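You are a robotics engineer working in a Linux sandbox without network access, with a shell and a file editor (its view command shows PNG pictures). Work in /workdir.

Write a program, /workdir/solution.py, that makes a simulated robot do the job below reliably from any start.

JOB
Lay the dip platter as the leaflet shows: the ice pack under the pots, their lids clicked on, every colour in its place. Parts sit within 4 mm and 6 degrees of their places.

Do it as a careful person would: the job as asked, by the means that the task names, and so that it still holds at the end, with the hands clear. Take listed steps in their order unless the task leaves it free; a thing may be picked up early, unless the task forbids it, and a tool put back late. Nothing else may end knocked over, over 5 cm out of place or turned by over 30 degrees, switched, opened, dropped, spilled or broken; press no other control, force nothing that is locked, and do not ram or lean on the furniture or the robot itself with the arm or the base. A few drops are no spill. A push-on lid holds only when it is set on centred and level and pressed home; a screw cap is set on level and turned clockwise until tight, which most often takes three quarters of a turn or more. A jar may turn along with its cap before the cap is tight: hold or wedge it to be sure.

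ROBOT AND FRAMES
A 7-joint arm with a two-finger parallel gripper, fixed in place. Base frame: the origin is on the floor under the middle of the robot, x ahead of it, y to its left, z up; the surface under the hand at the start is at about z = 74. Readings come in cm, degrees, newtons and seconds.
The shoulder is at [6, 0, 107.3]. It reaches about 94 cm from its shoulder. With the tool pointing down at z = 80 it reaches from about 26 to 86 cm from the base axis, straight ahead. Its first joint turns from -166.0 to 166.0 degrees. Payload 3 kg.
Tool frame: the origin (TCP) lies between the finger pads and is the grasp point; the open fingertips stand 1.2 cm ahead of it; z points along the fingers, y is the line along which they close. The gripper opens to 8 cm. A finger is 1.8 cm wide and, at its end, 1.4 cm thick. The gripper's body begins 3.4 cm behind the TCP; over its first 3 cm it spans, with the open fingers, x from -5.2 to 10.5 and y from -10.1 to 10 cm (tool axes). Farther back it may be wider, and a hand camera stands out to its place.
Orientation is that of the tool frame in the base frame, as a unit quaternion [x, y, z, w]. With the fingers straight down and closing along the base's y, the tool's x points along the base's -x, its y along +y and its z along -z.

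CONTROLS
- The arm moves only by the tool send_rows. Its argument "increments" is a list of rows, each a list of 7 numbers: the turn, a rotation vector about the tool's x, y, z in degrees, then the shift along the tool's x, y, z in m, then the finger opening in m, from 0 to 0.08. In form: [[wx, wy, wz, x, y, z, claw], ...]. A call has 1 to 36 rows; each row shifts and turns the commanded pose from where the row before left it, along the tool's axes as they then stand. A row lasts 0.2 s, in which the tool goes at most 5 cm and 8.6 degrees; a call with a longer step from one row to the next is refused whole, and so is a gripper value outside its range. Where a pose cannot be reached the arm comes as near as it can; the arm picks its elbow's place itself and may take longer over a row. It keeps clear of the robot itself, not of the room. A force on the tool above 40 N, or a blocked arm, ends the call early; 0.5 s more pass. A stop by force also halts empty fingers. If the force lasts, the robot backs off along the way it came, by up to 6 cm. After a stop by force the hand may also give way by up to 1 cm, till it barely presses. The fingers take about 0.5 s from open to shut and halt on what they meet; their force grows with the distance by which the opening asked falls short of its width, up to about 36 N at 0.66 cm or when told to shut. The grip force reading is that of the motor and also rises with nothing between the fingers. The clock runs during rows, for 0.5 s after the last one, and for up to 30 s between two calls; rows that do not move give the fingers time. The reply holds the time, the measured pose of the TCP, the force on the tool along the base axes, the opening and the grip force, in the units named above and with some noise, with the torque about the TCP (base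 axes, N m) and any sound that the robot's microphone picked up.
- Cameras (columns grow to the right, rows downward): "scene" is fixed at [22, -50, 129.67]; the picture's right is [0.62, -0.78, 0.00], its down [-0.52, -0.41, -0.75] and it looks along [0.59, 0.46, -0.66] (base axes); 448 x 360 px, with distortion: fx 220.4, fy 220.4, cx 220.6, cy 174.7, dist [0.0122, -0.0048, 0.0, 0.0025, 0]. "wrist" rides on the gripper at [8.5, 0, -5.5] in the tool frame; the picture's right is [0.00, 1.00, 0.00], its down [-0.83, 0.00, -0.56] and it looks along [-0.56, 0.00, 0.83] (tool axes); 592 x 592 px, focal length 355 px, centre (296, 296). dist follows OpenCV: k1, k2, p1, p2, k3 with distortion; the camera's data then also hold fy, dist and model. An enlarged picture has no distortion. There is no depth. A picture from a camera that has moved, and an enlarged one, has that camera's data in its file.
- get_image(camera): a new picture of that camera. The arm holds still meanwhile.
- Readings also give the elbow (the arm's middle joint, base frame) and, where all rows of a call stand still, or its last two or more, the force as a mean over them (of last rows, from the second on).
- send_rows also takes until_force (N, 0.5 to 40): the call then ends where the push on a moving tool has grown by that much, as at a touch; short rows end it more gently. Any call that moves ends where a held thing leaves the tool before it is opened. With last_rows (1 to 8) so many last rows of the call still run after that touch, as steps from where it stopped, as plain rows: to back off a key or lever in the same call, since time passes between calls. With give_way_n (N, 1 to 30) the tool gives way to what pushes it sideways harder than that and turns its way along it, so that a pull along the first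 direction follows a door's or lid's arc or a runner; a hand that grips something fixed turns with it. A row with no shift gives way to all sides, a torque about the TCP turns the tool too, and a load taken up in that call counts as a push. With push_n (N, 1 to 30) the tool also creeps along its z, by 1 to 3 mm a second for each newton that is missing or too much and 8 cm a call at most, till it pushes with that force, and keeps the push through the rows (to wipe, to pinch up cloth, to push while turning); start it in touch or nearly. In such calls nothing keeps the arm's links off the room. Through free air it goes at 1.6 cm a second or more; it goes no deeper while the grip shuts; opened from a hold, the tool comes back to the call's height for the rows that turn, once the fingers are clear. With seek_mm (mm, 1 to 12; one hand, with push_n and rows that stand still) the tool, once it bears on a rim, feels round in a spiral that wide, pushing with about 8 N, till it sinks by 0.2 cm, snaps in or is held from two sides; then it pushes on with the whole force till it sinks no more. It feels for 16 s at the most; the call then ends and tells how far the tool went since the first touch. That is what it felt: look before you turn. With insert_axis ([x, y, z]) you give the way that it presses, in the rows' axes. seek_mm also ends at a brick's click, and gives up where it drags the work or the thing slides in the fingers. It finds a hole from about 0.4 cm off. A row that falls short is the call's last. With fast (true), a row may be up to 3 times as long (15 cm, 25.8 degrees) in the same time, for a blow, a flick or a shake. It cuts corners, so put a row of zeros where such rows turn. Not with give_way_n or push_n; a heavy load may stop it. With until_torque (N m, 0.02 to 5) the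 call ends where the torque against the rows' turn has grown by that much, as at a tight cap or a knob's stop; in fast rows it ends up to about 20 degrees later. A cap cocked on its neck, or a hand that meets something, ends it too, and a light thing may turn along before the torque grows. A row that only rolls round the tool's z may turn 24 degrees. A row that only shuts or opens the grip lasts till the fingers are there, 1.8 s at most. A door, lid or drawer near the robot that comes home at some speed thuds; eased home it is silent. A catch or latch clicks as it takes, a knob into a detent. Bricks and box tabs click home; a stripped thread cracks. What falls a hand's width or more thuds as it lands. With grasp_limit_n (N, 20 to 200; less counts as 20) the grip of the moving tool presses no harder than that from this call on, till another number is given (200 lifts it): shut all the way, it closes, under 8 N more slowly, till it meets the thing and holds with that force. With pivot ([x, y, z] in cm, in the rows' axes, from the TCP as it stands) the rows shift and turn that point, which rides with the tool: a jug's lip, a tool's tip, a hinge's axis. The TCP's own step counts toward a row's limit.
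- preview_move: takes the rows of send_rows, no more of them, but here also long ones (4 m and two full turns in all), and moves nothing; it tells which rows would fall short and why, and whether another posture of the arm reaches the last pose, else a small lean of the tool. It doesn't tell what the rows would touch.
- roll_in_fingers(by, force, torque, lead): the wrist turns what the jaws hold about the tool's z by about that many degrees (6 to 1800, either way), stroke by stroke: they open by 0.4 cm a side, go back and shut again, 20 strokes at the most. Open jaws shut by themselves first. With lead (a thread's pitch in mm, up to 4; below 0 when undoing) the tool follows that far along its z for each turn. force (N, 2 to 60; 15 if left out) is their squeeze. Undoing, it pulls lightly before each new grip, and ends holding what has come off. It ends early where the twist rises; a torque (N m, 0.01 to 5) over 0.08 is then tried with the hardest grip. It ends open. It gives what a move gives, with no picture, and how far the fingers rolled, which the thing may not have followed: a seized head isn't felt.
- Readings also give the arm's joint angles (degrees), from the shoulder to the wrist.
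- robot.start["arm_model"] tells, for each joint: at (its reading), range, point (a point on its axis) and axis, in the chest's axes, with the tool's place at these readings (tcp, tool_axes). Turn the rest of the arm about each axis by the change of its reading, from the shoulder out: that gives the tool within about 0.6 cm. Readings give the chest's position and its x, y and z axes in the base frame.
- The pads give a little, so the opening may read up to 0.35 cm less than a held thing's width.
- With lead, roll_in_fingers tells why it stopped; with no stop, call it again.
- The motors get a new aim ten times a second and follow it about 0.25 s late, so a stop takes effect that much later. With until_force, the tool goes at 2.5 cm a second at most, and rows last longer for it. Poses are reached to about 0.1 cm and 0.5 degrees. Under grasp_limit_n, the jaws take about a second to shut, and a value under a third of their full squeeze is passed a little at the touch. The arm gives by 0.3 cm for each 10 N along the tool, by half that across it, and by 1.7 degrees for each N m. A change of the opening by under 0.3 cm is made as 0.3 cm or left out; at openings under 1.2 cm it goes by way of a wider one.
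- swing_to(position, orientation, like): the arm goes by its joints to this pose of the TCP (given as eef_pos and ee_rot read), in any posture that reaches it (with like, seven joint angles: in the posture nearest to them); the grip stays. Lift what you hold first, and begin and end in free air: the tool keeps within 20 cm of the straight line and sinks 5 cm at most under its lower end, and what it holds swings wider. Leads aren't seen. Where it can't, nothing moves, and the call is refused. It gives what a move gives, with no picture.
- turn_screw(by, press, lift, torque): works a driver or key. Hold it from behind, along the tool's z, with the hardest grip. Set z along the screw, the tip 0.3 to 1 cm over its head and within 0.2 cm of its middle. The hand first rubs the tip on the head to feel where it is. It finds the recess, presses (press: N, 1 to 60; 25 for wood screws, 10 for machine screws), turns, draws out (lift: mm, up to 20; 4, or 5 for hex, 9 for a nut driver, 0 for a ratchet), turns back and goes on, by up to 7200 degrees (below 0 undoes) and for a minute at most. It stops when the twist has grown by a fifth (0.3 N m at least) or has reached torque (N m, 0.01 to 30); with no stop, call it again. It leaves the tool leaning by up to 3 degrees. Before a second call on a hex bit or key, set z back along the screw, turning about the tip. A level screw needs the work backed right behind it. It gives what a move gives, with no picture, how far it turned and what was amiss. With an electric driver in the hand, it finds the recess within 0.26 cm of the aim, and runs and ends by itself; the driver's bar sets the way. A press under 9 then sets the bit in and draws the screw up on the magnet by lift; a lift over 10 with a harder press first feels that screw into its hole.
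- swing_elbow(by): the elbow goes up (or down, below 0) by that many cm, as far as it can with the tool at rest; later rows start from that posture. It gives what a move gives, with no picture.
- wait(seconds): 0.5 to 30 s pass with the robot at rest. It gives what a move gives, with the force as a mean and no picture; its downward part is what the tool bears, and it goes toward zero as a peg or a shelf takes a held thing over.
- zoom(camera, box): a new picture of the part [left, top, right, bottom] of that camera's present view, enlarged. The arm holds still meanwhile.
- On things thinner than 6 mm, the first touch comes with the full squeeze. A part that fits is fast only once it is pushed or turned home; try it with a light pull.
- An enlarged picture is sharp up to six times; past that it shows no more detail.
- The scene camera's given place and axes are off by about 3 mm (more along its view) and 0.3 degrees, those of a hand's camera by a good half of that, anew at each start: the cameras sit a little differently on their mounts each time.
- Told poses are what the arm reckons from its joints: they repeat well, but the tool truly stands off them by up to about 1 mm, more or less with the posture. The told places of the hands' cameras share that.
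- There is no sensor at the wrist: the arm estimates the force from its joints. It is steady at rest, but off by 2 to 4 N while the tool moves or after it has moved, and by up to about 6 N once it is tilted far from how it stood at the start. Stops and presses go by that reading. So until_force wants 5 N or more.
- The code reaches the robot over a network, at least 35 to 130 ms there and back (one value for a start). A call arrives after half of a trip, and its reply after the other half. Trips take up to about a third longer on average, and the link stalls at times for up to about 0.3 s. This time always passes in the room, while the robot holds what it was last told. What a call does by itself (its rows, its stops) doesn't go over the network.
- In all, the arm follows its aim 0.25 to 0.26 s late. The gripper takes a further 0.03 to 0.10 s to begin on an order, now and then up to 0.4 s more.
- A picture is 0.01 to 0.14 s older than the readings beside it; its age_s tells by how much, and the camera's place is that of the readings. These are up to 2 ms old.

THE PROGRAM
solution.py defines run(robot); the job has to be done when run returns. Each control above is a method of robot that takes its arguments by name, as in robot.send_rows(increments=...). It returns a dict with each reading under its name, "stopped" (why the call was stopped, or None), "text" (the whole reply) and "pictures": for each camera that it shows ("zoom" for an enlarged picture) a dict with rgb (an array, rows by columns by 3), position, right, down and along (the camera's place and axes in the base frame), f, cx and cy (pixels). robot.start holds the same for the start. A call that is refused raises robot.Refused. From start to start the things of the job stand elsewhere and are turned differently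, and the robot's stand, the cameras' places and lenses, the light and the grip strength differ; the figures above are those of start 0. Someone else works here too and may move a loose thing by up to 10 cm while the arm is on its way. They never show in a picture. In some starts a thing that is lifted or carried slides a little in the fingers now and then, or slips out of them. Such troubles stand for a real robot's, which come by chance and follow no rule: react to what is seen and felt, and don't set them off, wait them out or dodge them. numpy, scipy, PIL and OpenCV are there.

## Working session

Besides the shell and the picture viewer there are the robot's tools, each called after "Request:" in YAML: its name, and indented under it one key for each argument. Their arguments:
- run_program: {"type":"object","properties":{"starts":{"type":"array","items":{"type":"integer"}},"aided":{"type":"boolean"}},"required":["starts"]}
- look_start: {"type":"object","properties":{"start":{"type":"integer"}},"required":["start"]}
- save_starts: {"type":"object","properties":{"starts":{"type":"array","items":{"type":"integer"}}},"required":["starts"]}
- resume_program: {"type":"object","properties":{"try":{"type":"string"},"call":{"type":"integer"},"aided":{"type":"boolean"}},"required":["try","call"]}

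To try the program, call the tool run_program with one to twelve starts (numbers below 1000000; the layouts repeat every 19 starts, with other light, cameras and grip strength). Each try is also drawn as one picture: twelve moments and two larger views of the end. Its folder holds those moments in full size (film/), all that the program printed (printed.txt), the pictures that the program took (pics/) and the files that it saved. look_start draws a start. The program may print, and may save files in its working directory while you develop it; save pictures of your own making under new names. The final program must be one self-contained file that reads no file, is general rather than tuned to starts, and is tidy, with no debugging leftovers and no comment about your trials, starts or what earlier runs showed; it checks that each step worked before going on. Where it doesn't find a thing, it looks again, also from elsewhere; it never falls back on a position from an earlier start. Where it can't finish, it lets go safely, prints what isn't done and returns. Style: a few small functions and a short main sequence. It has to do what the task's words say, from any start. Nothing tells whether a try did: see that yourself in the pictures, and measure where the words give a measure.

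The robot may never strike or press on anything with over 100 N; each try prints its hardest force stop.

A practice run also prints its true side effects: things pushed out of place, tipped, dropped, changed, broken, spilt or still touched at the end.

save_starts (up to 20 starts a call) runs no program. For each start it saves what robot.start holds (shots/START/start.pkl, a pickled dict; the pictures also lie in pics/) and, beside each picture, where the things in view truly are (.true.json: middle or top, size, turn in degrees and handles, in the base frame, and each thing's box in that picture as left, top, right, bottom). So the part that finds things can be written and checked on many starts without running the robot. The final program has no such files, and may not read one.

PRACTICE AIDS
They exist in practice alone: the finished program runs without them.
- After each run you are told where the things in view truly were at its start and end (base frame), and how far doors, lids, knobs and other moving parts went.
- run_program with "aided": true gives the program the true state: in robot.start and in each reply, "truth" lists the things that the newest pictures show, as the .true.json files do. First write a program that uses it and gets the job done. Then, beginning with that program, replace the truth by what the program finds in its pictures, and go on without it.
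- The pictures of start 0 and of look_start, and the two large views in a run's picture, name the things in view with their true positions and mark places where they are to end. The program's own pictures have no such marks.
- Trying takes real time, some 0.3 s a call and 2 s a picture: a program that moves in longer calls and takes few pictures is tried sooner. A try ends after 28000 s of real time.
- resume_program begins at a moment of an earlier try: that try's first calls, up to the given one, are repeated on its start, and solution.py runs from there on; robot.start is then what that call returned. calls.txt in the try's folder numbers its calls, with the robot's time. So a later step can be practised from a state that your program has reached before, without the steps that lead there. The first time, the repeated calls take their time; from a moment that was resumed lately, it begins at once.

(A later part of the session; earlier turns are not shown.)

```bash
cd /workdir && cat src/50_arm.py src/60_survey.py
```

```text
# ---------------------------------------------------------------- the arm

SHOULDER = np.array([6, 0, 107.3])


class Setback(Exception):
    """A step did not work."""


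def tool_at(x, y, z, heading, lean_x=0.0, lean_y=0.0):
    return pose((x, y, z), turn((lean_x, lean_y, 0)) @ turn(heading * EZ) @ DOWN)


def wrist_turn(tools):
    """How far the hand is turned from facing away from the robot, and that bearing."""
    bearing = np.degrees(np.arctan2(tools[..., 1, 3], tools[..., 0, 3]))
    heading = np.degrees(np.arctan2(-tools[..., 1, 0] - tools[..., 0, 1], tools[..., 1, 1] - tools[..., 0, 0]))
    return (heading - bearing + 135) % 360 - 135, bearing


def stance(tool):
    """The arguments of tool_at for this pose; between two of them the wrist stays within its range."""
    heading = sum(wrist_turn(tool))
    return np.r_[tool[:3, 3], heading, between(tool_at(0, 0, 0, heading), tool)[3:5]]


def strain(tools):
    """How awkward each pose is for the arm; infinite where it is out of reach."""
    fingers = tools[:, :3, 2]
    flange = tools[:, :3, 3] - 20.7 * fingers - SHOULDER
    reach = np.hypot(dot(flange, fingers), norm(np.cross(flange, fingers), axis=1) - 8.8)
    lean, (twist, _) = np.degrees(np.arccos(np.clip(-fingers[:, 2], -1, 1))), wrist_turn(tools)
    cost = (lean / 14) ** 2 + (twist / 150) ** 2 + 2 * np.maximum(reach - 68.5, 0)
    return np.where((30 < reach) & (reach < 70.3) & (lean < 58) & (-100 < twist) & (twist < 192), cost, np.inf)


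def hand_points(opening):
    return np.vstack([fingers_shape(round(opening, 1)).surface, palm_shape().surface])


class Arm:
    def __init__(self, robot):
        self.robot, self.opening, self.load, self.heard = robot, 8.0, None, ""
        self.note(robot.start)
        self.aim = self.pose
        self.mount = inv(self.pose) @ camera_of(robot.start["pictures"]["wrist"])
        self.camera_fix, self.gain = pose(), 1.0

    def note(self, reply):
        self.pose = pose(reply["eef_pos"], Rotation.from_quat(reply["ee_rot"]).as_matrix())
        self.width, self.force = reply["width"], np.array(reply["wrist_force"])
        self.heard += str(reply.get("heard") or "")

    def follow(self, path, **options):
        """Runs through the poses, one to a row. False if a force stopped it."""
        steps = [(between(a, b).reshape(2, 3) @ a[:3, :3]) for a, b in zip([self.aim, *path], path)]
        rows = [[*swing, *shift / 100, self.opening / 100] for shift, swing in steps]
        for first in range(0, len(rows), 36):
            reply = self.robot.send_rows(increments=np.array(rows[first:first + 36]).tolist(), **options)
            self.note(reply)
            self.aim = self.pose if reply["stopped"] else path[first:first + 36][-1]
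            if self.load and (self.width < 0.5 * self.load.width or "left the tool" in str(reply["stopped"])):
                self.load.part.pose, self.load = self.pose @ self.load.pose, None
                raise Setback("it slipped out of the fingers")
            if reply["stopped"]:
                return False
        return True

    def move(self, goal, step=4.0):
        """Goes straight to goal, easing in and out."""
        a, b = stance(self.aim), stance(goal)
        count = int(1.5 * max(norm(b[:3] - a[:3]) / step, norm(b[3:] - a[3:]) / 7.5)) + 2
        shares = np.linspace(0, 1, count + 1)[1:]
        if not self.follow([tool_at(*(a + (b - a) * share)) for share in shares ** 2 * (3 - 2 * shares)]):
            raise Setback("the hand met something")
        if (gap(self.pose, goal) > (0.8, 4)).any():
            self.aim = self.pose
            raise Setback("the arm fell short")

    def move_exactly(self, goal):
        self.move(goal, 1.5)
        for _ in range(2):
            if (gap(self.pose, goal) > (0.04, 0.3)).any():
                self.follow([nudged(self.aim, between(self.pose, goal))] * 2)

    def lower(self, depth, step=0.25):
        """Goes down by depth or until it touches; tells how much of the way is left."""
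        count, floor = int(depth / step) + 1, self.pose[2, 3] - depth
        self.follow([shifted(self.aim, -depth * (k + 1) / count * EZ) for k in range(count)], until_force=6)
        return self.pose[2, 3] - floor

    def lift(self, height):
        self.move(shifted(self.aim, height * EZ), 1.5)

    def grip(self, opening):
        self.opening = opening
        self.follow([self.aim])

    def travel(self, goal, relief):
        """Goes up, across and down to goal, just high enough to clear everything."""
        a, b = stance(self.aim), stance(goal)
        points = hand_points(max(self.width, self.opening))
        if self.load:
            points = np.vstack([points, carry(self.load.pose, self.load.part.shape.surface[::3])])
        way = np.array([tool_at(*at) for at in np.linspace(a, b, 40)])
        height = (way[:, 2, 3] + relief.rise(way, points)[:, -1]).max() + 1.5
        for at in a, b:
            self.move(tool_at(*at[:2], max(height, at[2]), *at[3:]))
        if height > b[2]:
            self.move(goal, 2.0)

    def picture(self):
        self.note(self.robot.wait(seconds=0.5))
        return self.robot.get_image(camera="wrist")["pictures"]["wrist"]

    def view_of(self, picture):
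        camera = camera_of(picture)
        return View(picture, camera @ self.camera_fix, camera @ inv(self.mount), self.width, self.gain)

    def look(self):
        return self.view_of(self.picture())

    def pose_to_see(self, point, distance, axes):
        """The pose with these axes from which the camera looks at the point."""
        return pose(point - axes @ carry(self.mount, distance * EZ), axes)


# ---------------------------------------------------------------- looking the table over

VANTAGES = [(-1, 30, 32, -12), (0, 0, 30, -12), (2, -30, 34, -12), (-18, -30, 36, -25)]     # x, y, distance, lean


def calibrate(arm, pictures):
    """Corrects the camera's given place by where the fingers show."""
    fixes = []
    for view in map(arm.view_of, pictures):
        seen, _ = fit(Thing("fingers", finger_edges(arm.width), view.hand.pose), [view], [], [0.2] * 3 + [0.1] * 3, view.camera)
        fixes.append(between(pose(), inv(view.camera) @ view.hand.pose @ inv(seen) @ view.camera))
    arm.camera_fix = arm.camera_fix @ nudged(pose(), np.median(fixes, 0))


def find_boards(arm, table):
    """Finds the grey boards from high up, and takes the white balance from them."""
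    boards, pictures = table.boards, []
    arm.lift(114 - arm.pose[2, 3])
    for bearings in (-40, 5, 50), (75, 28, -18, -65):
        for bearing in bearings:
            arm.move(flat(6, yaw=bearing) @ tool_at(44, 0, 116, 0, 0, 8))
            pictures.append(arm.picture())
        calibrate(arm, pictures)
        views = [arm.view_of(picture) for picture in pictures]
        guesses = strewn(flat(z=74), (15, -70), (90, 80), 200000)
        boards.pose, sure = best_pose(boards, guesses[dot(guesses[:, :2, 0], unit(guesses[:, :2, 3])) > 0.6], views, [])
        if sure > 0.45:
            grey = carry(boards.pose, boards.shape.skin[boards.shape.skin[:, 6] == 0, :3])
            samples = [view.read(view.rgb, view.project(grey))[view.read(view.free, view.project(grey))] for view in views]
            arm.gain = BOARD_GREY / np.median(np.vstack(samples), 0)
            return [arm.view_of(picture) for picture in pictures]
    raise Setback("the boards were not found")


def look_from(arm, table, point, distance, lean, heading=0):
    """A view of a point that is given in the boards' frame."""
    station = table.boards.pose
    tool = arm.pose_to_see(carry(station, point), distance, (station @ tool_at(0, 0, 0, heading) @ pose(axes=turn(-lean * EY)))[:3, :3])
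    while np.isinf(strain(tool[None])[0]) and norm(tool[:2, 3]) > 60:
        tool = shifted(tool, -2 * unit(tool[:3, 3] * (1, 1, 0)))
    arm.travel(tool, table.relief())
    return arm.look()


def survey(arm, table, things, views=()):
    """Finds these things, looking again from other sides for those that do not show."""
    views = list(views)
    for heading in 0, 35, -35:
        arm.grip(8.0)
        views += [look_from(arm, table, (x, y, 2), distance, lean, heading) for x, y, distance, lean in VANTAGES]
        things = [thing for thing in things if not table.search(thing, views[-5:])]
        if not things:
            return
    raise Setback(f"the {things[0].name} was not found")


def best_order(view, leaflet, things, spots, size):
    """The things in the order in which their colours show at these spots of the leaflet's drawing."""
    def colour_at(points):
        return view.read(view.rgb, view.project(carry(leaflet.pose, DRAWING + DRAWING_SCALE * points))).mean(0)

    paper = colour_at(np.vstack([grid((-8, y, 0), (8, y, 0), (9, 1, 1)) for y in (-17, 17)]))
    patches = np.float32([[colour_at(spot + grid(-size, size, (7, 7, 1))) / paper for spot in spots]])
    hue, saturation, _ = cv2.cvtColor(patches, cv2.COLOR_RGB2HSV)[0].T
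    known = np.array([list(COLOURS.values())[int(thing.shape.skin[-1, 6])] for thing in things])
    miss = abs(saturation * np.exp(1j * np.radians(hue)) - (known[:, 2:4].mean(1) * np.exp(1j * np.radians(known[:, 0])))[:, None]) ** 2
    order = min(permutations(range(len(things))), key=lambda order: miss[order, range(len(spots))].sum())
    return [things[k] for k in order]


def read_leaflet(arm, table):
    """Gives every part its place, the coloured ones as the leaflet's view from above has them."""
    leaflet, platter, parts = table.leaflet, table.platter, table.parts
    for heading in 0, 20, -20:
        view = look_from(arm, table, carry(inv(table.boards.pose) @ leaflet.pose, DRAWING), 28, 15, heading)
        if table.confirm(leaflet, [view]) or table.search(leaflet, [view]):
            break
    else:
        raise Setback("the leaflet could not be read")
    holes, lanes = grid((0, -8.8, 0), (0, 8.8, 0), (1, 3, 1)), grid((-4.6, -10.56, 0.8), (-4.6, 10.56, 0.8), (1, 5, 1))
    parts["pots"] = best_order(view, leaflet, parts["pots"], holes + 5 * EX, np.array([1, 1, 0]))
    parts["bundles"] = best_order(view, leaflet, parts["bundles"], lanes * (1, 1, 0), np.array([2.5, 1, 0]))
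    holder, = parts["holder"]
    places = {
        "ice": [(platter, flat(5, 0, 0.8))], "holder": [(platter, flat(5, 0, 4))],
        "pots": [(holder, pose(hole - 1.4 * EZ)) for hole in holes], "lids": [(pot, flat(z=4.45)) for pot in parts["pots"]],
        "spoons": [(holder, flat(0, y, -1.4)) for y in (4.4, -4.4)], "dividers": [(platter, flat(-4.6, y, 0.8, 90)) for y in SLOTS],
        "bundles": [(platter, pose(lane)) for lane in lanes],
    }
    for sort in parts:
        for part, (base, place) in zip(parts[sort], places[sort]):
            part.base, part.place = base, place
```

```bash
cd /workdir && cat src/70_plan.py src/80_job.py hooks.py build.sh
```

```text
# ---------------------------------------------------------------- choosing a grasp

PLAYS = {1.1: 0.0, 0.5: 3.0}                         # how much wider than the part the fingers open, and its drawback
TIGHTNESS = np.array([np.inf, 12, 6, 2.5, 0.8, 0])   # the drawback of clearing none, one or more of the margins
DETOUR = 14                                          # that of putting a part down for a new grasp


@dataclass
class Load:
    """A part and how it is held, or is to be held."""
    part: Thing
    pose: np.ndarray          # in the tool's frame
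    width: float
    opening: float
    twin: np.ndarray          # how it is turned at its goal
    spot: np.ndarray = None   # where it is put down on the way, for a new grasp
    seen: np.ndarray = None   # its pose in the tool's frame as the camera last saw it

    @property
    def grasp(self):
        return self.part.pose @ inv(self.pose)

    @property
    def target(self):
        return (self.part.goal if self.spot is None else self.spot) @ self.twin @ inv(self.pose)


@lru_cache(None)
def grasps_of(part):
    """The tool's poses, in the part's frame, that hold it without hitting it; their widths and drawbacks."""
    found = []
    for (core, line, width, drawback), angle, side in product(part.kind.grips, np.arange(0, 360, 7.5), (-1, 1)):
        fingers = turn(angle * line) @ (EX if line[2] else -EZ)
        grasp = pose(core - 0.6 * fingers, np.column_stack([np.cross(side * line, fingers), side * line, fingers]))
        points = carry(grasp, hand_points(width + 0.6)[::2])
        if not part.shape.hides(points, points, 0.12).any():
            found.append((grasp, width, drawback))
    return [np.array(column) for column in zip(*found)]


def costs_at(tools, relief, openings, slack=0.0):
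    """For each pose of the tool, how awkward and how tight it is there; it may stay higher by slack."""
    poses, openings = tools.reshape(-1, 4, 4), np.broadcast_to(openings, tools.shape[:-2]).ravel()
    costs = strain(poses)
    for opening in np.unique(openings):
        chosen = np.flatnonzero(np.isfinite(costs) & (openings == opening))
        for some in np.array_split(chosen, len(chosen) // 200 + 1):
            rise = relief.rise(poses[some], hand_points(opening)) + 0.08
            costs[some] += TIGHTNESS[(rise < slack).sum(1)] + 4 * (rise[:, 1] - slack) * (slack > 0)
    return costs.reshape(tools.shape[:-2])


def free_spot(table, part):
    """The nearest free stand for the part, or else bare stretch of table with room for it and the hand."""
    if part.kind.seats:
        seats = [table.boards.pose @ seat for seat in part.kind.seats]
        return min(seats, key=lambda seat: norm(seat[:2, 3]) + 100 * any(gap(seat, other.pose)[0] < 2 for other in table.others(part)))
    spots = np.array([table.boards.pose @ pose(place) for place in grid((-31, -36, 0), (-20, 36, 0), (5, 25, 1))])
    room = np.vstack([radius * circle(24) for radius in np.linspace(0, 5 + norm(part.shape.surface[:, :2], axis=1).max(), 7)])
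    crowded = table.relief(part).rise(spots, room)[:, -1]
    return spots[np.argmin(norm(spots[:, :2, 3] - part.pose[:2, 3], axis=1) + 100 * crowded + 100 * (norm(spots[:, :2, 3], axis=1) < 42))]


def spot_turns(part):
    return np.array(part.kind.twins if part.name == "divider" else ALL_TURNS)


def plan_for(table, part, tool):
    """The best grasp that takes the part to its place, or to a free spot if that is much easier."""
    grasps, widths, drawbacks = grasps_of(part)
    twins, relief = np.array(part.kind.twins), table.relief(part)
    tools = part.pose @ twins[:, None] @ grasps
    picks = np.array([costs_at(tools, relief, widths + play) + cost for play, cost in PLAYS.items()])
    picks = (picks + 0.3 * norm(tools[..., :3, :3] - tool[:3, :3], axis=(2, 3)) + drawbacks).reshape(-1, len(grasps))
    usable = np.flatnonzero(np.isfinite(picks.min(0)))
    best, lowest = None, np.inf
    for spot, turns, slack, cost in (None, twins, part.kind.drop, 0), (free_spot(table, part), spot_turns(part), 0, DETOUR):
        if len(usable) and picks.min() + cost - 4 * slack < lowest:
            puts = costs_at((part.goal if spot is None else spot) @ turns[:, None] @ grasps[usable], relief, widths[usable] + 0.6, slack)
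            totals = picks.min(0)[usable] + puts.min(0) + cost
            k, grasp = totals.argmin(), usable[totals.argmin()]
            play, twin = divmod(picks[:, grasp].argmin(), len(twins))
            if totals[k] < lowest:
                lowest, opening = totals[k], widths[grasp] + list(PLAYS)[play]
                best = Load(part, inv(twins[twin] @ grasps[grasp]), widths[grasp], opening, turns[puts[:, k].argmin()] @ inv(twins[twin]), spot)
    if best is None:
        raise Setback("no grasp is free")
    return best


# ---------------------------------------------------------------- laying one part

HOVER = 7.0       # how far over a grasp the hand stops to look


def hover_over(arm, table, part):
    """Goes over the part until it shows where it is expected; gives the plan for it."""
    load = plan_for(table, part, arm.pose)
    for _ in range(4):
        over = shifted(load.grasp, HOVER * EZ)
        arm.opening = max(load.opening, 4.0)
        arm.travel(over, table.relief())
        if not table.confirm(part, [arm.look()], 0.5):
            raise Setback("it is not where it was")
        load = plan_for(table, part, arm.pose)
        if (gap(over, shifted(load.grasp, HOVER * EZ)) < (2.0, 20)).all():
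            return load
    raise Setback("it does not keep still")


def in_hand(arm, table, load, view, spread):
    """The held part's pose in the tool's frame as the view shows it, and how surely."""
    part, tool = load.part, view.hand.pose
    thing = Thing(part.name, part.shape, tool @ (load.pose if load.seen is None else load.seen))
    at, share = fit(thing, [view], [], spread, tool)
    return inv(tool) @ at, share


def pick_up(arm, table, load):
    arm.opening = load.opening
    arm.move_exactly(shifted(load.grasp, 3.0 * EZ))
    if arm.lower(3.0, 0.4) > 0.4:
        raise Setback("the fingers met something")
    arm.grip(0.0)
    if abs(arm.width - load.width) > 0.3:
        arm.grip(load.opening)
        raise Setback("the fingers did not close on it")
    load.pose = shifted(load.pose, (inv(arm.pose) @ load.grasp)[:3, 3] * (1, 0, 1))
    load.pose, _ = in_hand(arm, table, load, view := arm.look(), (0.1, 0.03, 0.03, 1, 1, 0.5))
    load.seen, _ = in_hand(arm, table, load, view, SLIDE)
    for thing in table.things:
        thing.riders = [rider for rider in thing.riders if rider is not load.part]
    arm.load = load
    arm.lift(load.part.kind.entry + 1)


SLIDE = (0.25, 0.04, 0.3, 1.0, 4.0, 0.6)


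def aim_again(arm, table, load):
    """Sees how the part now lies in the fingers and where exactly its place is."""
    part, view = load.part, arm.look()
    seen, share = in_hand(arm, table, load, view, SLIDE)
    if share > table.SURE and (gap(seen, load.seen) > (0.08, 1.0)).any():
        load.pose, load.seen = seen @ inv(load.seen) @ load.pose, seen
    part.pose = view.hand.pose @ load.pose
    if load.spot is None:
        base, others = part.base, table.others(part.base)
        at, share = fit(base, [view], others, (0.2, 0.2, 0.01, 0.01, 0.01, 0.5))
        if share < table.SURE:
            raise Setback("its place has moved")
        base.move_to(at)


def put_down(arm, table, load):
    part, entry = load.part, load.part.kind.entry
    for attempt in range(4):
        relief = table.relief(part)
        rise = max(0, relief.rise(load.target[None], hand_points(load.width + 0.6))[0, 1] + 0.05)
        arm.travel(shifted(load.target, (rise + entry + 4.5) * EZ), relief)
        aim_again(arm, table, load)
        rise = max(0, relief.rise(load.target[None], hand_points(load.width + 0.6))[0, 1] + 0.05)
        miss = RANDOM.normal(size=3) * (0.1, 0.1, 0) * (attempt > 1)
        arm.move_exactly(shifted(load.target, (rise + entry + 0.6) * EZ + miss))
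        if arm.lower(entry + 0.6 + 0.1 * (rise == 0)) < 0.45:
            return let_go(arm, load)
        arm.lift(entry + 2)
    raise Setback("it does not go in")


def let_go(arm, load):
    arm.load = None
    arm.grip(load.width + 0.6)
    load.part.pose = load.target @ load.pose
    arm.lift(HOVER)


def misplacement(part):
    """How far the part is from its place, in cm and in degrees."""
    middle = pose(part.shape.surface.mean(0))
    if len(part.kind.twins) > 2:
        return gap(part.pose @ middle, part.goal @ middle)[0], np.degrees(norm(part.pose[:3, 2] - part.goal[:3, 2]))
    return min((gap(part.pose @ twin @ middle, part.goal @ middle) for twin in part.kind.twins), key=lambda off: off[1])


def in_place(part):
    far, angle = misplacement(part)
    return far < 0.37 and angle < 5.5


def press_on(arm, table, lid):
    """Presses the lid with the shut fingertips until it clicks."""
    top = carry(lid.pose, 1.4 * EZ)
    tools = np.array([tool_at(*top + 1.35 * EZ, heading) for heading in range(0, 360, 15)])
    tool = tools[np.argmin(costs_at(tools, table.relief(), 1.0) + 0.3 * norm(tools - arm.pose, axis=(1, 2)))]
    arm.grip(1.0)
    arm.travel(shifted(tool, 2.5 * EZ), table.relief())
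    arm.move_exactly(shifted(tool, 0.5 * EZ))
    idle = arm.force[2]
    arm.lower(1.3, 0.2)
    for _ in range(10):
        if "snap" in arm.heard or arm.force[2] - idle > 29:
            break
        arm.follow([shifted(arm.aim, -0.25 * EZ)])
    arm.lift(HOVER)
    if "snap" not in arm.heard:
        raise Setback("it did not click on")


def recover(arm, table, part):
    """Frees the hand and sees where the part and its neighbours are now."""
    if arm.load:
        load = arm.load
        load.spot, turns = free_spot(table, part), spot_turns(part)
        load.twin = turns[np.argmin(costs_at(load.spot @ turns @ inv(load.pose), table.relief(part), load.width + 0.6, 1.0))]
        put_down(arm, table, load)
    arm.grip(min(arm.width + 0.4, 8.0))
    arm.lift(HOVER)
    point = carry(inv(table.boards.pose), part.pose[:3, 3]) * (1, 1, 0) + 2 * EZ
    arm.opening = 8.0
    views = [look_from(arm, table, point, 26, lean, heading) for lean, heading in ((-10, -40), (-10, 40))]
    if not (table.confirm(part, views) or table.search(part, views)):
        survey(arm, table, [part])
    table.refresh(views)


def try_to_lay(arm, table, part):
    load = hover_over(arm, table, part)
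    pick_up(arm, table, load)
    arm.heard = ""
    put_down(arm, table, load)
    if not table.confirm(part, [arm.look()], 0.25):
        raise Setback("it is not where it was put")
    if in_place(part) and part.name == "lid":
        press_on(arm, table, part)
    return in_place(part)


def lay_all(arm, table, parts):
    """Lays the parts of one step; one that gives trouble waits until after the others."""
    waiting = list(parts)
    for _ in range(len(parts) + 7):
        part = waiting.pop(0)
        try:
            done = try_to_lay(arm, table, part)
        except Setback as setback:
            print(f"{part.name}: {setback}")
            recover(arm, table, part)
            done = in_place(part) and part.name != "lid"
        (part.base.riders if done else waiting).append(part)
        if not waiting:
            return
    raise Setback(f"the {waiting[0].name} could not be laid")


def run(robot):
    arm, table = Arm(robot), Table()
    try:
        views = find_boards(arm, table)
        survey(arm, table, table.things[1:], views[1:2])
        read_leaflet(arm, table)
        for parts in table.parts.values():
            lay_all(arm, table, parts)
        print("The platter is laid.")
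    except (Setback, robot.Refused) as setback:
        print(f"Not finished: {setback}.")


# ================= DEV HOOKS =================
import pickle as _pk, time as _tm, traceback as _tb
np.set_printoptions(precision=2, suppress=True, linewidth=200)
_D = dict(n=0, truth=[], arm=None, table=None, t0=_tm.time(), calls=0, clock=0)
_LOG = []
def _log(*a): _LOG.append('%3d c%d t%.0f ' % (_D['n'], _D['calls'], _D['clock']) + ' '.join(str(x) for x in a))
def _tname(t): return {'dip spoon':'spoon','white divider':'divider','clear pot lid':'lid','red pepper bundle':'pepper bundle','white radish bundle':'radish bundle','baby corn bundle':'corn bundle','bamboo platter':'platter'}.get(t['name'], t['name'].replace(' dip', ''))
_H = {'platter':4.8,'ice pack':1.8,'pot holder':2.8,'lid':1.4,'spoon':11.2,'divider':2.8}
def _err(thing, at=None):
    at = thing.pose if at is None else at
    c = [t for t in _D['truth'] if _tname(t) == thing.name]
    if not c or at is None: return ''
    mid = carry(at, (0, 0, _H.get(thing.name, 5.2 if 'pot' in thing.name else 3.45) / 2)); t = min(c, key=lambda t: norm(mid - t['centre']))
    if norm(mid - t['centre']) > 4: return '(true far %s)' % np.array(t['centre'])
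    S = _D['table'].boards.pose
    return 'ERR %s yaw %.1f tilt %.0f/%.0f' % ((mid - t['centre']) @ S[:3, :3], (yaw_of(at) - t['yaw'] - 90 + 90) % 180 - 90, np.degrees(np.arccos(min(1, at[2, 2]))), t['tilt'])
def _st(at): return None if at is None else (inv(_D['table'].boards.pose) @ at)[:3, 3]
class _Robot:
    def __init__(s, r): s.r, s.start, s.Refused = r, r.start, r.Refused
    def __getattr__(s, k):
        def call(**kw):
            rep = getattr(s.r, k)(**kw); _D['calls'] += 1; _D['clock'] = rep.get('clock', _D['clock'])
            if k == 'get_image': _D['truth'] = rep.get('truth', [])
            if rep.get('stopped') or rep.get('heard'): _log('   ', k, str(rep.get('stopped'))[:50], rep.get('heard'), 'F', rep.get('wrist_force'), 'w', rep.get('width'), _st(pose(rep['eef_pos'])) if _D['table'].boards.pose is not None else '')
            return rep
        return call
def _wrap(owner, name, after=None, before=None):
    f = getattr(owner, name) if owner else globals()[name]
    def g(*a, **k):
        if before: before(*a, **k)
        try: r = f(*a, **k)
        except Setback as e:
            _log('  !!', name, e); raise
        if after: after(r, *a, **k)
        return r
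    setattr(owner, name, g) if owner else globals().__setitem__(name, g)
def _pic(r, arm):
    _D['n'] += 1; t = _D['table']
    _pk.dump(dict(pic={k: v for k, v in r.items() if k != 'rgb'}, jpg=cv2.imencode('.png', r['rgb'])[1], fix=arm.camera_fix, mount=arm.mount, gain=arm.gain, width=arm.width, truth=_D['truth'],
                  poses=[x.pose for x in t.things], places=[(x.base and t.things.index(x.base), x.place) for x in t.things], load=arm.load and (t.things.index(arm.load.part), arm.load.pose, arm.load.seen)), open('v%03d.pkl' % _D['n'], 'wb'))
_wrap(Arm, 'picture', _pic)
_wrap(Arm, '__init__', lambda r, a, *k: _D.update(arm=a))
_wrap(Table, '__init__', lambda r, t: _D.update(table=t))
_wrap(None, 'judged', lambda r, *a: _D['js'].append(round(float(r[1]), 2)))
_D['js'] = []
def _js(): j = _D['js'][-8:]; _D['js'] = []; return j
_wrap(Table, 'search', lambda r, t, th, v: _log('search', th.name, r, _js(), _st(th.pose), _err(th)))
_wrap(Table, 'confirm', lambda r, t, th, *a: _log('confirm', th.name, r, _js(), _st(th.pose), _err(th), 'off %.2f %.1f' % tuple(misplacement(th)) if th.base and misplacement(th)[0] < 3 else ''))
_wrap(None, 'plan_for', lambda r, t, p, tool: _log('plan', p.name, 'PARK' if r.spot is not None else '', 'pick', stance(r.grasp)[3:].round(), 'put', stance(r.target)[3:].round(), 'open %.1f' % r.opening))
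_wrap(None, 'in_hand', lambda r, a, t, l, v, s: _log('  inhand q %.2f' % r[1], between(l.pose if l.seen is None else l.seen, r[0]), 'w', a.width, 'nominal', _err(l.part, v.hand.pose @ l.pose)))
_wrap(None, 'aim_again', lambda r, a, t, l: _log('  aim', _err(l.part), '| base', _st(l.part.base.pose), _err(l.part.base)))
_wrap(Arm, 'lower', lambda r, a, *k: _log('  lower', k, 'left %.2f' % r, 'F', a.force))
_wrap(Arm, 'move_exactly', lambda r, a, g: gap(a.pose, g)[0] > 0.06 and _log('  exact', between(g, a.pose)))
for _n in ('pick_up', 'put_down', 'hover_over', 'press_on', 'recover', 'survey'): _wrap(None, _n, None, (lambda n: lambda *a, **k: _log(n))(_n))
_run = run
def run(robot):
    try: _run(_Robot(robot))
    except Exception: print(_tb.format_exc()[-900:]); _log(_tb.format_exc())
    finally:
        print('pics', _D['n'], 'calls', _D['calls'], 'real %.0f' % (_tm.time() - _D['t0']))
        open('log.txt', 'w').write('\n'.join(_LOG) + '\n')
#!/bin/sh
cd /workdir; cat src/[0-9]*.py > solution.py
[ "$1" = dev ] && cat hooks.py >> solution.py
python3 -c "import ast;ast.parse(open('solution.py').read())" && python3 -m pyflakes solution.py 2>/dev/null; wc -l solution.py
```

```bash
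cd /workdir && wc -l runs/016_start0/log.txt && sed -n '228,470p' runs/016_start0/log.txt | cut -c1-190 | grep -v "^ *[0-9]* c[0-9]* t[0-9]* \(hover_over\|pick_up\|put_down\)$" | head -150
```

```text
459 runs/016_start0/log.txt
 58 c388 t602   exact [ 0.03 -0.01  0.06  0.05 -0.09  0.02]
 58 c389 t604   lower (3.0, 0.4) left -0.01 F [-0.3  0.2  0. ]
 59 c392 t606   inhand q 0.62 [-0.04  0.02 -0.   -0.35 -0.04 -0.09] w 0.7 nominal ERR [-0.13  0.23 -0.01] yaw 0.2 tilt 0/1
 59 c392 t606   inhand q 0.65 [-0.07 -0.01 -0.04  0.03 -0.22 -0.1 ] w 0.7 nominal ERR [-0.13  0.19  0.  ] yaw 0.3 tilt 0/1
 60 c397 t615   inhand q 0.80 [-0.33 -0.01  0.04  0.05 -1.59 -0.08] w 0.7 nominal ERR [-0.14  0.26 -0.01] yaw 0.5 tilt 0/1
 60 c397 t615   aim ERR [-0.14  0.09 -0.01] yaw 0.6 tilt 1/1 | base [ 4.84 -0.04  3.98] ERR [-0.15 -0.01 -0.02] yaw -0.3 tilt 0/0
 60 c401 t623     send_rows stopped in row 20: the force on the tool changed b None F [1.2, -0.1, -0.3] w 0.7 [ 4.92 -4.42 12.13]
 60 c401 t623   lower (4.999999999999999,) left 0.14 F [ 1.2 -0.1 -0.3]
 61 c405 t628 confirm spoon True [0.69, 0.7, 0.68] [ 4.74 -4.44  2.57] ERR [-0.14 -0.01 -0.01] yaw 0.6 tilt 0/0 off 0.15 0.9
 61 c405 t628 plan divider  pick [90. -0. -0.] put [ 0.  0. -0.] open 1.5
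 62 c411 t641 confirm divider True [0.85, 0.79, 0.85, 0.85] [-7.31 37.12  0.87] ERR [ 0.01  0.11 -0.  ] yaw 0.1 tilt 0/0 
 62 c411 t641 plan divider  pick [90. -0.  0.] put [ 0.  0. -0.] open 1.5
 62 c415 t648   lower (3.0, 0.4) left 0.04 F [-0.1 -0.7  0.7]
 63 c418 t650   inhand q 0.74 [ 0.04 -0.01  0.   -0.04  0.48 -0.08] w 0.33 nominal ERR [ 0.01  0.15 -0.03] yaw -0.1 tilt 0/0
 63 c418 t650   inhand q 0.72 [ 0.05  0.01  0.12 -0.08  0.17 -0.06] w 0.33 nominal ERR [ 0.02  0.12 -0.03] yaw 0.0 tilt 1/0
 64 c423 t658   inhand q 0.72 [-0.02 -0.   -0.27 -0.02 -1.06 -0.05] w 0.33 nominal ERR [ 0.1  -0.06 -0.09] yaw -0.3 tilt 0/0
 64 c423 t658   aim ERR [ 0.09 -0.06  0.17] yaw -0.2 tilt 1/0 | base [-0.09 -0.05 -0.03] ERR [ 0.02 -0.04 -0.04] yaw 0.3 tilt 0/0
 64 c426 t662   exact [-0.   -0.05  0.04 -0.17  0.22  0.14]
 64 c427 t665     send_rows stopped in row 10: the force on the tool changed b None F [-1.7, -0.5, 0.2] w 0.33 [-4.62 -7.97  3.33]
 64 c427 t665   lower (2.4,) left 0.36 F [-1.7 -0.5  0.2]
 65 c431 t669 confirm divider True [0.77, 0.77, 0.75, 0.77] [-4.73 -7.98  0.76] ERR [ 0.01  0.02 -0.04] yaw 0.4 tilt 0/0 off 0.06 0.1
 65 c431 t669 plan divider  pick [90.  0. -0.] put [ 0.  0. -0.] open 1.5
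 66 c435 t676 confirm divider True [0.78, 0.77, 0.76, 0.77] [-11.35  24.11   0.82] ERR [ 0.01  0.1  -0.04] yaw 0.1 tilt 0/0 
 66 c435 t676 plan divider  pick [90. -0.  0.] put [ 0.  0. -0.] open 1.5
 66 c439 t683   lower (3.0, 0.4) left 0.05 F [-0.5  0.7 -0.1]
 67 c442 t685   inhand q 0.74 [ 0.01 -0.   -0.02 -0.13 -0.16 -0.12] w 0.33 nominal ERR [ 0.06  0.17 -0.06] yaw -0.1 tilt 0/0
 67 c442 t685   inhand q 0.65 [ 0.1   0.01  0.13 -0.13  0.64 -0.07] w 0.33 nominal ERR [ 0.06  0.15 -0.03] yaw 0.0 tilt 0/0
 68 c447 t693   inhand q 0.71 [-0.05 -0.   -0.16  0.04 -0.42 -0.02] w 0.33 nominal ERR [ 0.08 -0.03 -0.07] yaw 0.3 tilt 0/0
 68 c447 t693   aim ERR [ 0.11 -0.04  0.09] yaw 0.3 tilt 0/0 | base [-0.09 -0.06 -0.04] ERR [ 0.02 -0.04 -0.05] yaw 0.3 tilt 0/0
 68 c451 t700     send_rows stopped in row 10: the force on the tool changed b None F [-0.4, -1.4, 1.4] w 0.33 [-4.74 -2.72  3.31]
 68 c451 t700   lower (2.4,) left 0.34 F [-0.4 -1.4  1.4]
 69 c455 t705 confirm divider True [0.77, 0.76, 0.74, 0.76] [-4.79 -2.76  0.75] ERR [ 0.03 -0.05 -0.05] yaw 0.3 tilt 0/0 off 0.12 0.1
 69 c455 t705 plan divider  pick [89.  0.  0.] put [ 0.  0. -0.] open 1.5
 70 c459 t712 confirm divider True [0.83, 0.77, 0.82, 0.83] [-11.31  37.13   0.83] ERR [ 0.01  0.12 -0.05] yaw 0.2 tilt 0/0 
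 70 c459 t712 plan divider  pick [90. -0.  0.] put [ 0.  0. -0.] open 1.5
 70 c463 t718   lower (3.0, 0.4) left 0.00 F [-0.4 -0.9  1. ]
 71 c466 t720   inhand q 0.71 [ 0.02 -0.01  0.02 -0.06 -0.31 -0.1 ] w 0.33 nominal ERR [ 0.02  0.18 -0.08] yaw -0.1 tilt 0/0
 71 c466 t720   inhand q 0.73 [-0.04  0.01  0.03 -0.12 -0.15 -0.01] w 0.33 nominal ERR [ 0.02  0.15 -0.1 ] yaw 0.0 tilt 0/0
 72 c471 t729   inhand q 0.74 [ 0.05 -0.   -0.04  0.12  0.66 -0.02] w 0.33 nominal ERR [ 0.11 -0.   -0.05] yaw -0.4 tilt 0/1
 72 c471 t729   aim ERR [ 0.11 -0.   -0.05] yaw -0.4 tilt 0/1 | base [-0.07 -0.03 -0.04] ERR [ 0.04 -0.02 -0.04] yaw 0.3 tilt 0/0
 72 c474 t732   exact [ 0.04  0.04  0.06  0.06  0.15 -0.12]
 72 c475 t735   lower (2.4,) left 0.05 F [-0.8 -0.2  2.1]
 73 c479 t740 confirm divider True [0.71, 0.71, 0.65, 0.69] [-4.8   2.61  0.77] ERR [ 0.01  0.02 -0.04] yaw 0.1 tilt 0/0 off 0.12 0.2
 73 c479 t740 plan divider  pick [90.  8. -0.] put [ 0.  0. -8.] open 1.5
 74 c483 t747 confirm divider True [0.77, 0.76, 0.76, 0.76] [-7.34 24.14  0.81] ERR [ 0.01  0.13 -0.04] yaw 0.2 tilt 0/0 
 74 c483 t747 plan divider  pick [90.  7.  0.] put [ 0.  0. -8.] open 1.5
 74 c487 t753   lower (3.0, 0.4) left 0.06 F [-0.5 -0.3 -0.3]
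 75 c490 t756   inhand q 0.72 [ 0.05 -0.04  0.02  0.6  -0.49 -0.16] w 0.33 nominal ERR [-0.02  0.22 -0.05] yaw -0.5 tilt 1/0
 75 c490 t756   inhand q 0.75 [ 0.05 -0.   -0.3  -0.08 -1.83  0.04] w 0.33 nominal ERR [ 0.01  0.17 -0.07] yaw -0.4 tilt 1/0
 76 c495 t764   inhand q 0.65 [ 0.05  0.   -0.22 -0.16 -1.1  -0.04] w 0.33 nominal ERR [ 0.13  0.04 -0.08] yaw 0.5 tilt 0/1
 76 c495 t764   aim ERR [0.03 0.03 0.13] yaw 0.5 tilt 1/1 | base [-0.06 -0.03 -0.04] ERR [ 0.05 -0.02 -0.04] yaw 0.3 tilt 0/0
 76 c499 t771     send_rows stopped in row 10: the force on the tool changed b None F [0.3, -0.6, 0.0] w 0.33 [-4.67  7.91  3.41]
 76 c499 t771   lower (2.4,) left 0.37 F [ 0.3 -0.6  0. ]
 77 c503 t776 confirm divider True [0.84, 0.83, 0.76, 0.83] [-4.71  7.9   0.77] ERR [-0.02 -0.   -0.04] yaw 0.6 tilt 0/0 off 0.03 0.3
 77 c503 t776 plan corn bundle  pick [-108.   -0.   -0.] put [ 0.  0. -0.] open 4.5
 78 c507 t784 confirm corn bundle True [0.53, 0.54, 0.48, 0.5] [-12.03 -41.34   0.7 ]  
 78 c507 t784 plan corn bundle  pick [-108.    0.    0.] put [ 0.  0. -0.] open 4.5
 78 c511 t790   lower (3.0, 0.4) left 0.05 F [-1.4 -1.1  0. ]
 79 c514 t792   inhand q 0.29 [-0.11 -0.    0.01 -0.05 -0.56  0.11] w 3.34 nominal 
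 79 c514 t792   inhand q 0.31 [-0.17  0.01  0.14 -0.01 -2.77  0.18] w 3.34 nominal 
 80 c519 t802   inhand q 0.35 [-0.05  0.02 -0.08 -0.44  0.83  0.1 ] w 3.34 nominal 
 80 c519 t802   aim  | base [-0.12 -0.06 -0.05] ERR [-0.01 -0.04 -0.05] yaw 0.4 tilt 0/0
 80 c522 t805   exact [-0.    0.06  0.01 -0.18 -0.22  0.06]
 80 c523 t808     send_rows stopped in row 7: the force on the tool changed by None F [0.0, -0.2, 0.9] w 3.34 [ -4.66 -10.62   4.85]
 80 c523 t808   lower (np.float64(1.6),) left 0.03 F [ 0.  -0.2  0.9]
 81 c527 t812 confirm corn bundle True [0.52, 0.52, 0.51, 0.49] [ -4.47 -10.64  -0.01]  off 0.78 0.3
 81 c527 t812 plan radish bundle  pick [ 1. -0.  0.] put [ 0.  0. -0.] open 3.9
 82 c531 t817 confirm radish bundle True [0.67, 0.68, 0.55, 0.57] [ -9.21 -19.48   0.73] ERR [ 0.05  0.01 -0.13] yaw 0.5 tilt 0/0 
 82 c531 t817 plan radish bundle  pick [ 1.  0. -0.] put [ 0.  0. -0.] open 3.9
 82 c535 t823   lower (3.0, 0.4) left 0.06 F [-0.9 -1.   0.7]
 83 c538 t825   inhand q 0.47 [-0.04 -0.01  0.04  0.46 -0.11 -0.06] w 3.34 nominal ERR [ 0.03 -0.01 -0.05] yaw 0.6 tilt 0/0
 83 c538 t825   inhand q 0.57 [-0.13 -0.01  0.07  0.15 -0.36  0.06] w 3.34 nominal ERR [ 0.07 -0.01 -0.09] yaw 0.6 tilt 0/0
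 83 c540 t828     send_rows stopped in row 3: the held thing left the tool; th None F [0.0, -0.3, 0.3] w 0.0 [ -9.16 -19.52   8.77]
 83 c540 t828   !! put_down it slipped out of the fingers
 83 c540 t828 recover
 85 c550 t843 confirm radish bundle False [0.29] [ -9.18 -19.52   6.01] (true far [ 58.7 -16.6  76.6]) 
 85 c550 t843 search radish bundle True [0.63, 0.48, 0.6, 0.64, 0.68, 0.68, 0.61, 0.6] [ -9.27 -21.95   0.77] ERR [-0.01  0.15 -0.08] yaw 0.4 tilt 0/85
 85 c550 t843 confirm platter True [0.74, 0.74, 0.73] [-0.17 -0.05  0.  ] ERR [-0.06 -0.03 -0.  ] yaw 0.5 tilt 0/0 
 85 c550 t843 confirm ice pack False [0.0] [ 4.56 -0.06  0.79] ERR [-0.23  0.06 -0.  ] yaw -0.2 tilt 0/0 off 0.27 0.4
 85 c550 t843 confirm red pot True [0.39, 0.38, 0.39] [ 5.01 -8.79  2.59] ERR [-0.16 -0.06  0.  ] yaw 30.8 tilt 0/0 off 0.15 0.0
 85 c550 t843 confirm divider True [0.81, 0.81, 0.49, 0.79] [-4.79 -8.03  0.79] ERR [-0.06 -0.02  0.  ] yaw 0.6 tilt 0/0 off 0.08 0.1
 85 c550 t843 confirm divider True [0.78, 0.78, 0.51, 0.76] [-4.88 -2.82  0.8 ] ERR [-0.06 -0.12  0.  ] yaw 0.5 tilt 0/0 off 0.17 0.0
 85 c550 t843 confirm carrot bundle True [0.59, 0.6, 0.58, 0.58] [ -9.34 -30.48   0.76] ERR [-0.06  0.01  0.02] yaw -0.1 tilt 0/0 
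 85 c550 t843 confirm pepper bundle True [0.4, 0.4, 0.39, 0.38] [ -9.27 -25.33   0.76] ERR [ 0.    1.16 -0.08] yaw -0.0 tilt 0/48 
 85 c550 t843 confirm radish bundle True [0.63, 0.64, 0.6, 0.6] [ -9.3  -21.94   0.77] ERR [-0.04  0.15 -0.07] yaw 0.5 tilt 0/85 
 85 c550 t843 confirm corn bundle True [0.56, 0.57, 0.52, 0.5] [-4.56 -9.96 -0.01]  off 1.06 2.8
 85 c550 t843   !! plan_for no grasp is free
 85 c550 t843   !! hover_over no grasp is free
 85 c550 t843 recover
 87 c560 t862 confirm pepper bundle True [0.45, 0.46, 0.41, 0.42] [ -9.44 -25.4    0.77] ERR [-0.16  1.09 -0.07] yaw 0.4 tilt 0/48 
 87 c560 t862 confirm platter True [0.8, 0.8, 0.79] [-0.2  -0.06  0.01] ERR [-0.09 -0.05  0.  ] yaw 0.4 tilt 0/0 
 87 c560 t862 confirm divider True [0.79, 0.79, 0.48, 0.74] [-4.83 -8.05  0.8 ] ERR [-0.1  -0.04  0.01] yaw 0.7 tilt 0/0 off 0.09 0.2
 87 c560 t862 confirm carrot bundle True [0.64, 0.64, 0.61, 0.61] [ -9.37 -30.46   0.77] ERR [-0.09  0.03  0.03] yaw 0.5 tilt 0/0 
 87 c560 t862 confirm pepper bundle True [0.45, 0.47, 0.41, 0.4] [ -9.38 -25.41   0.77] ERR [-0.11  1.08 -0.07] yaw -0.2 tilt 0/48 
 87 c560 t862 confirm radish bundle True [0.72, 0.74, 0.62, 0.63] [ -9.29 -21.98   0.78] ERR [-0.02  0.11 -0.07] yaw 0.3 tilt 0/85 
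 87 c560 t862 confirm corn bundle True [0.51, 0.52, 0.49, 0.5] [ -4.93 -10.11   0.79]  off 0.56 2.2
 87 c560 t862 plan cucumber bundle  pick [28.  0.  0.] put [ 0. -0. -0.] open 4.5
 88 c564 t868 confirm cucumber bundle True [0.66, 0.66, 0.59, 0.38] [-21.32 -37.29  -0.05] ERR [ 0.09 -0.03  0.02] yaw -0.4 tilt 0/0 
 88 c564 t868 plan cucumber bundle  pick [28.  0. -0.] put [ 0. -0. -0.] open 4.5
 88 c568 t875   lower (3.0, 0.4) left -0.03 F [-1.8 -0.5  0.3]
 89 c571 t877   inhand q 0.37 [ 0.14  0.02  0.01 -0.09 -0.28  0.01] w 3.15 nominal ERR [ 0.04  0.05 -0.01] yaw -0.4 tilt 1/0
 89 c571 t877   inhand q 0.50 [-0.78 -0.03  0.38  0.51 -2.48  0.3 ] w 3.15 nominal ERR [-0.1  -0.01 -0.02] yaw -0.4 tilt 0/0
 90 c576 t886   inhand q 0.55 [-0.07  0.01 -0.01 -0.11 -0.85 -0.31] w 3.15 nominal ERR [-0.06  0.07 -0.01] yaw -0.4 tilt 0/1
 90 c576 t886   aim ERR [-0.06  0.07 -0.01] yaw -0.4 tilt 0/1 | base [-0.1  -0.07 -0.01] ERR [ 0.01 -0.06 -0.01] yaw 0.2 tilt 0/0
 90 c579 t889   exact [ 0.07 -0.03 -0.07 -0.13  0.07 -0.02]
 90 c580 t891   lower (np.float64(1.6),) left 0.07 F [-1.8  1.   0.1]
 91 c584 t896 confirm cucumber bundle True [0.65, 0.67, 0.52, 0.62] [-4.51  5.07  0.8 ] ERR [ 0.09 -0.03  0.01] yaw 0.2 tilt 0/0 off 0.24 0.0
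 91 c584 t896   !! plan_for no grasp is free
 91 c584 t896   !! hover_over no grasp is free
 91 c584 t896 recover
 93 c594 t912 confirm carrot bundle True [0.61, 0.61, 0.56, 0.55] [ -9.38 -30.49   0.76] ERR [-0.1   0.01  0.03] yaw 0.1 tilt 0/0 
 93 c594 t912 confirm carrot bundle True [0.61, 0.6, 0.56, 0.56] [ -9.39 -30.48   0.76] ERR [-0.1   0.01  0.03] yaw 0.0 tilt 0/0 
 93 c594 t912 confirm pepper bundle True [0.45, 0.44, 0.46, 0.46] [ -9.42 -26.42   0.76] ERR [-0.14  0.07 -0.08] yaw 2.4 tilt 0/48 
 93 c594 t912 confirm radish bundle True [0.73, 0.75, 0.65, 0.65] [ -9.3  -22.04   0.76] ERR [-0.03  0.05 -0.08] yaw 0.4 tilt 0/85 
 93 c594 t912   !! plan_for no grasp is free
 93 c594 t912   !! hover_over no grasp is free
 93 c594 t912 recover
 95 c604 t930 confirm corn bundle True [0.53, 0.54, 0.41, 0.47] [ -4.89 -10.58   0.78]  off 0.21 0.5
 95 c604 t930 confirm platter True [0.7, 0.7, 0.71] [-0.12 -0.04  0.  ] ERR [-0.01 -0.02 -0.  ] yaw 0.4 tilt 0/0 
 95 c604 t930 confirm ice pack False [0.0] [ 4.61 -0.06  0.79] ERR [-0.18  0.07 -0.  ] yaw -0.2 tilt 0/0 off 0.27 0.4
 95 c604 t930 confirm pot holder True [0.79, 0.79, 0.72] [ 4.93 -0.07  4.  ] ERR [ 0.04 -0.04  0.  ] yaw -0.3 tilt 0/0 off 0.07 0.3
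 95 c604 t930 confirm green pot False [0.0] [4.72 8.75 2.61] ERR [-0.19 -0.12  0.  ] yaw 67.7 tilt 0/0 off 0.27 0.0
 95 c604 t930 search green pot False [0.0, 0.0, 0.0, 0.0, 0.02, 0.19, 0.09, 0.02] [4.72 8.75 2.61] ERR [-0.19 -0.12  0.  ] yaw 67.7 tilt 0/0
 95 c604 t930 confirm blue pot False [0.31] [ 5.07 -0.    2.6 ] ERR [-0.02 -0.08  0.  ] yaw -21.3 tilt 0/0 off 0.20 0.0
 95 c604 t930 search blue pot False [0.02, 0.18, 0.18, 0.21, 0.2, 0.22, 0.25, 0.22] [ 5.07 -0.    2.6 ] ERR [-0.02 -0.08  0.  ] yaw -21.3 tilt 0/0
 95 c604 t930 confirm red pot False [0.31] [ 5.17 -8.8   2.59] ERR [ 0.   -0.07  0.  ] yaw 30.7 tilt 0/0 off 0.15 0.0
 95 c604 t930 search red pot False [0.16, 0.14, 0.22, 0.14, 0.05, 0.15, 0.21, 0.04] [ 5.17 -8.8   2.59] ERR [ 0.   -0.07  0.  ] yaw 30.7 tilt 0/0
 95 c604 t930 confirm lid True [0.68, 0.67, 0.66] [ 4.97 -8.73  7.03]  off 0.29 0.0
 95 c604 t930 confirm lid True [0.61, 0.62, 0.62] [ 4.87 -0.04  7.05]  off 0.15 0.0
 95 c604 t930 confirm spoon True [0.65, 0.65, 0.65] [4.9  4.46 2.61] ERR [0.1  0.09 0.  ] yaw 3.4 tilt 0/0 off 0.13 2.7
 95 c604 t930 confirm spoon True [0.61, 0.63, 0.63] [ 4.92 -4.36  2.59] ERR [0.04 0.07 0.  ] yaw 3.0 tilt 0/0 off 0.12 3.3
 95 c604 t930 confirm divider True [0.85, 0.85, 0.49, 0.8] [-4.77 -7.98  0.79] ERR [-0.04  0.02  0.  ] yaw 0.5 tilt 0/0 off 0.08 0.1
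 95 c604 t930 confirm divider True [0.81, 0.81, 0.32, 0.75] [-4.83 -2.78  0.8 ] ERR [-0.01 -0.07  0.  ] yaw 0.5 tilt 0/0 off 0.14 0.1
 95 c604 t930 confirm divider True [0.71, 0.72, 0.39, 0.69] [-4.83  2.58  0.81] ERR [-0.02 -0.02  0.  ] yaw 0.3 tilt 0/0 off 0.10 0.1
 95 c604 t930 confirm carrot bundle True [0.54, 0.56, 0.54, 0.54] [ -9.27 -30.45   0.76] ERR [0.02 0.04 0.02] yaw -0.1 tilt 0/0 
 95 c604 t930 confirm cucumber bundle True [0.61, 0.63, 0.64, 0.61] [-4.41  5.35  0.01] ERR [ 0.19  0.25 -0.78] yaw 0.6 tilt 0/0 off 0.88 0.2
 95 c604 t930 confirm pepper bundle True [0.66, 0.64, 0.64, 0.65] [ -9.29 -26.23   0.76] ERR [-0.02  0.26 -0.08] yaw -0.3 tilt 0/48 
 95 c604 t930 confirm radish bundle True [0.74, 0.74, 0.58, 0.58] [ -9.2  -22.25   0.86] ERR [0.06 0.01 0.  ] yaw 0.4 tilt 6/85 
 95 c604 t930 confirm corn bundle True [0.54, 0.56, 0.42, 0.46] [ -4.9  -10.59   0.79]  off 0.23 0.8
 95 c604 t930   !! plan_for no grasp is free
 95 c604 t930   !! hover_over no grasp is free
 95 c604 t930 recover
 97 c614 t954 confirm radish bundle True [0.71, 0.71, 0.61, 0.61] [ -9.31 -21.98   0.77] ERR [-0.04  0.11 -0.08] yaw 0.5 tilt 0/85 
 97 c614 t954 confirm platter True [0.81, 0.81, 0.81] [-0.19 -0.07  0.  ] ERR [-0.08 -0.06 -0.  ] yaw 0.5 tilt 0/0 
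 97 c614 t954 confirm ice pack False [0.0] [ 4.54 -0.08  0.79] ERR [-0.25  0.04 -0.  ] yaw -0.2 tilt 0/0 off 0.27 0.4
 97 c614 t954 confirm red pot True [0.37, 0.38, 0.37] [ 5.01 -8.8   2.59] ERR [-0.16 -0.08  0.  ] yaw 30.7 tilt 0/0 off 0.07 0.0
 97 c614 t954 confirm divider True [0.81, 0.8, 0.48, 0.8] [-4.83 -8.04  0.79] ERR [-0.1  -0.04  0.  ] yaw 0.6 tilt 0/0 off 0.09 0.2
 97 c614 t954 confirm divider True [0.66, 0.65, 0.56, 0.64] [-4.9  -2.82  0.8 ] ERR [-0.08 -0.12 -0.  ] yaw 1.0 tilt 0/0 off 0.15 0.5
 97 c614 t954 confirm carrot bundle True [0.68, 0.68, 0.61, 0.62] [ -9.35 -30.47   0.76] ERR [-0.06  0.02  0.02] yaw 0.6 tilt 0/0 
 97 c614 t954 confirm pepper bundle True [0.58, 0.58, 0.52, 0.52] [ -9.29 -27.09   0.76] ERR [-0.01 -0.6  -0.08] yaw 0.1 tilt 0/48 
```

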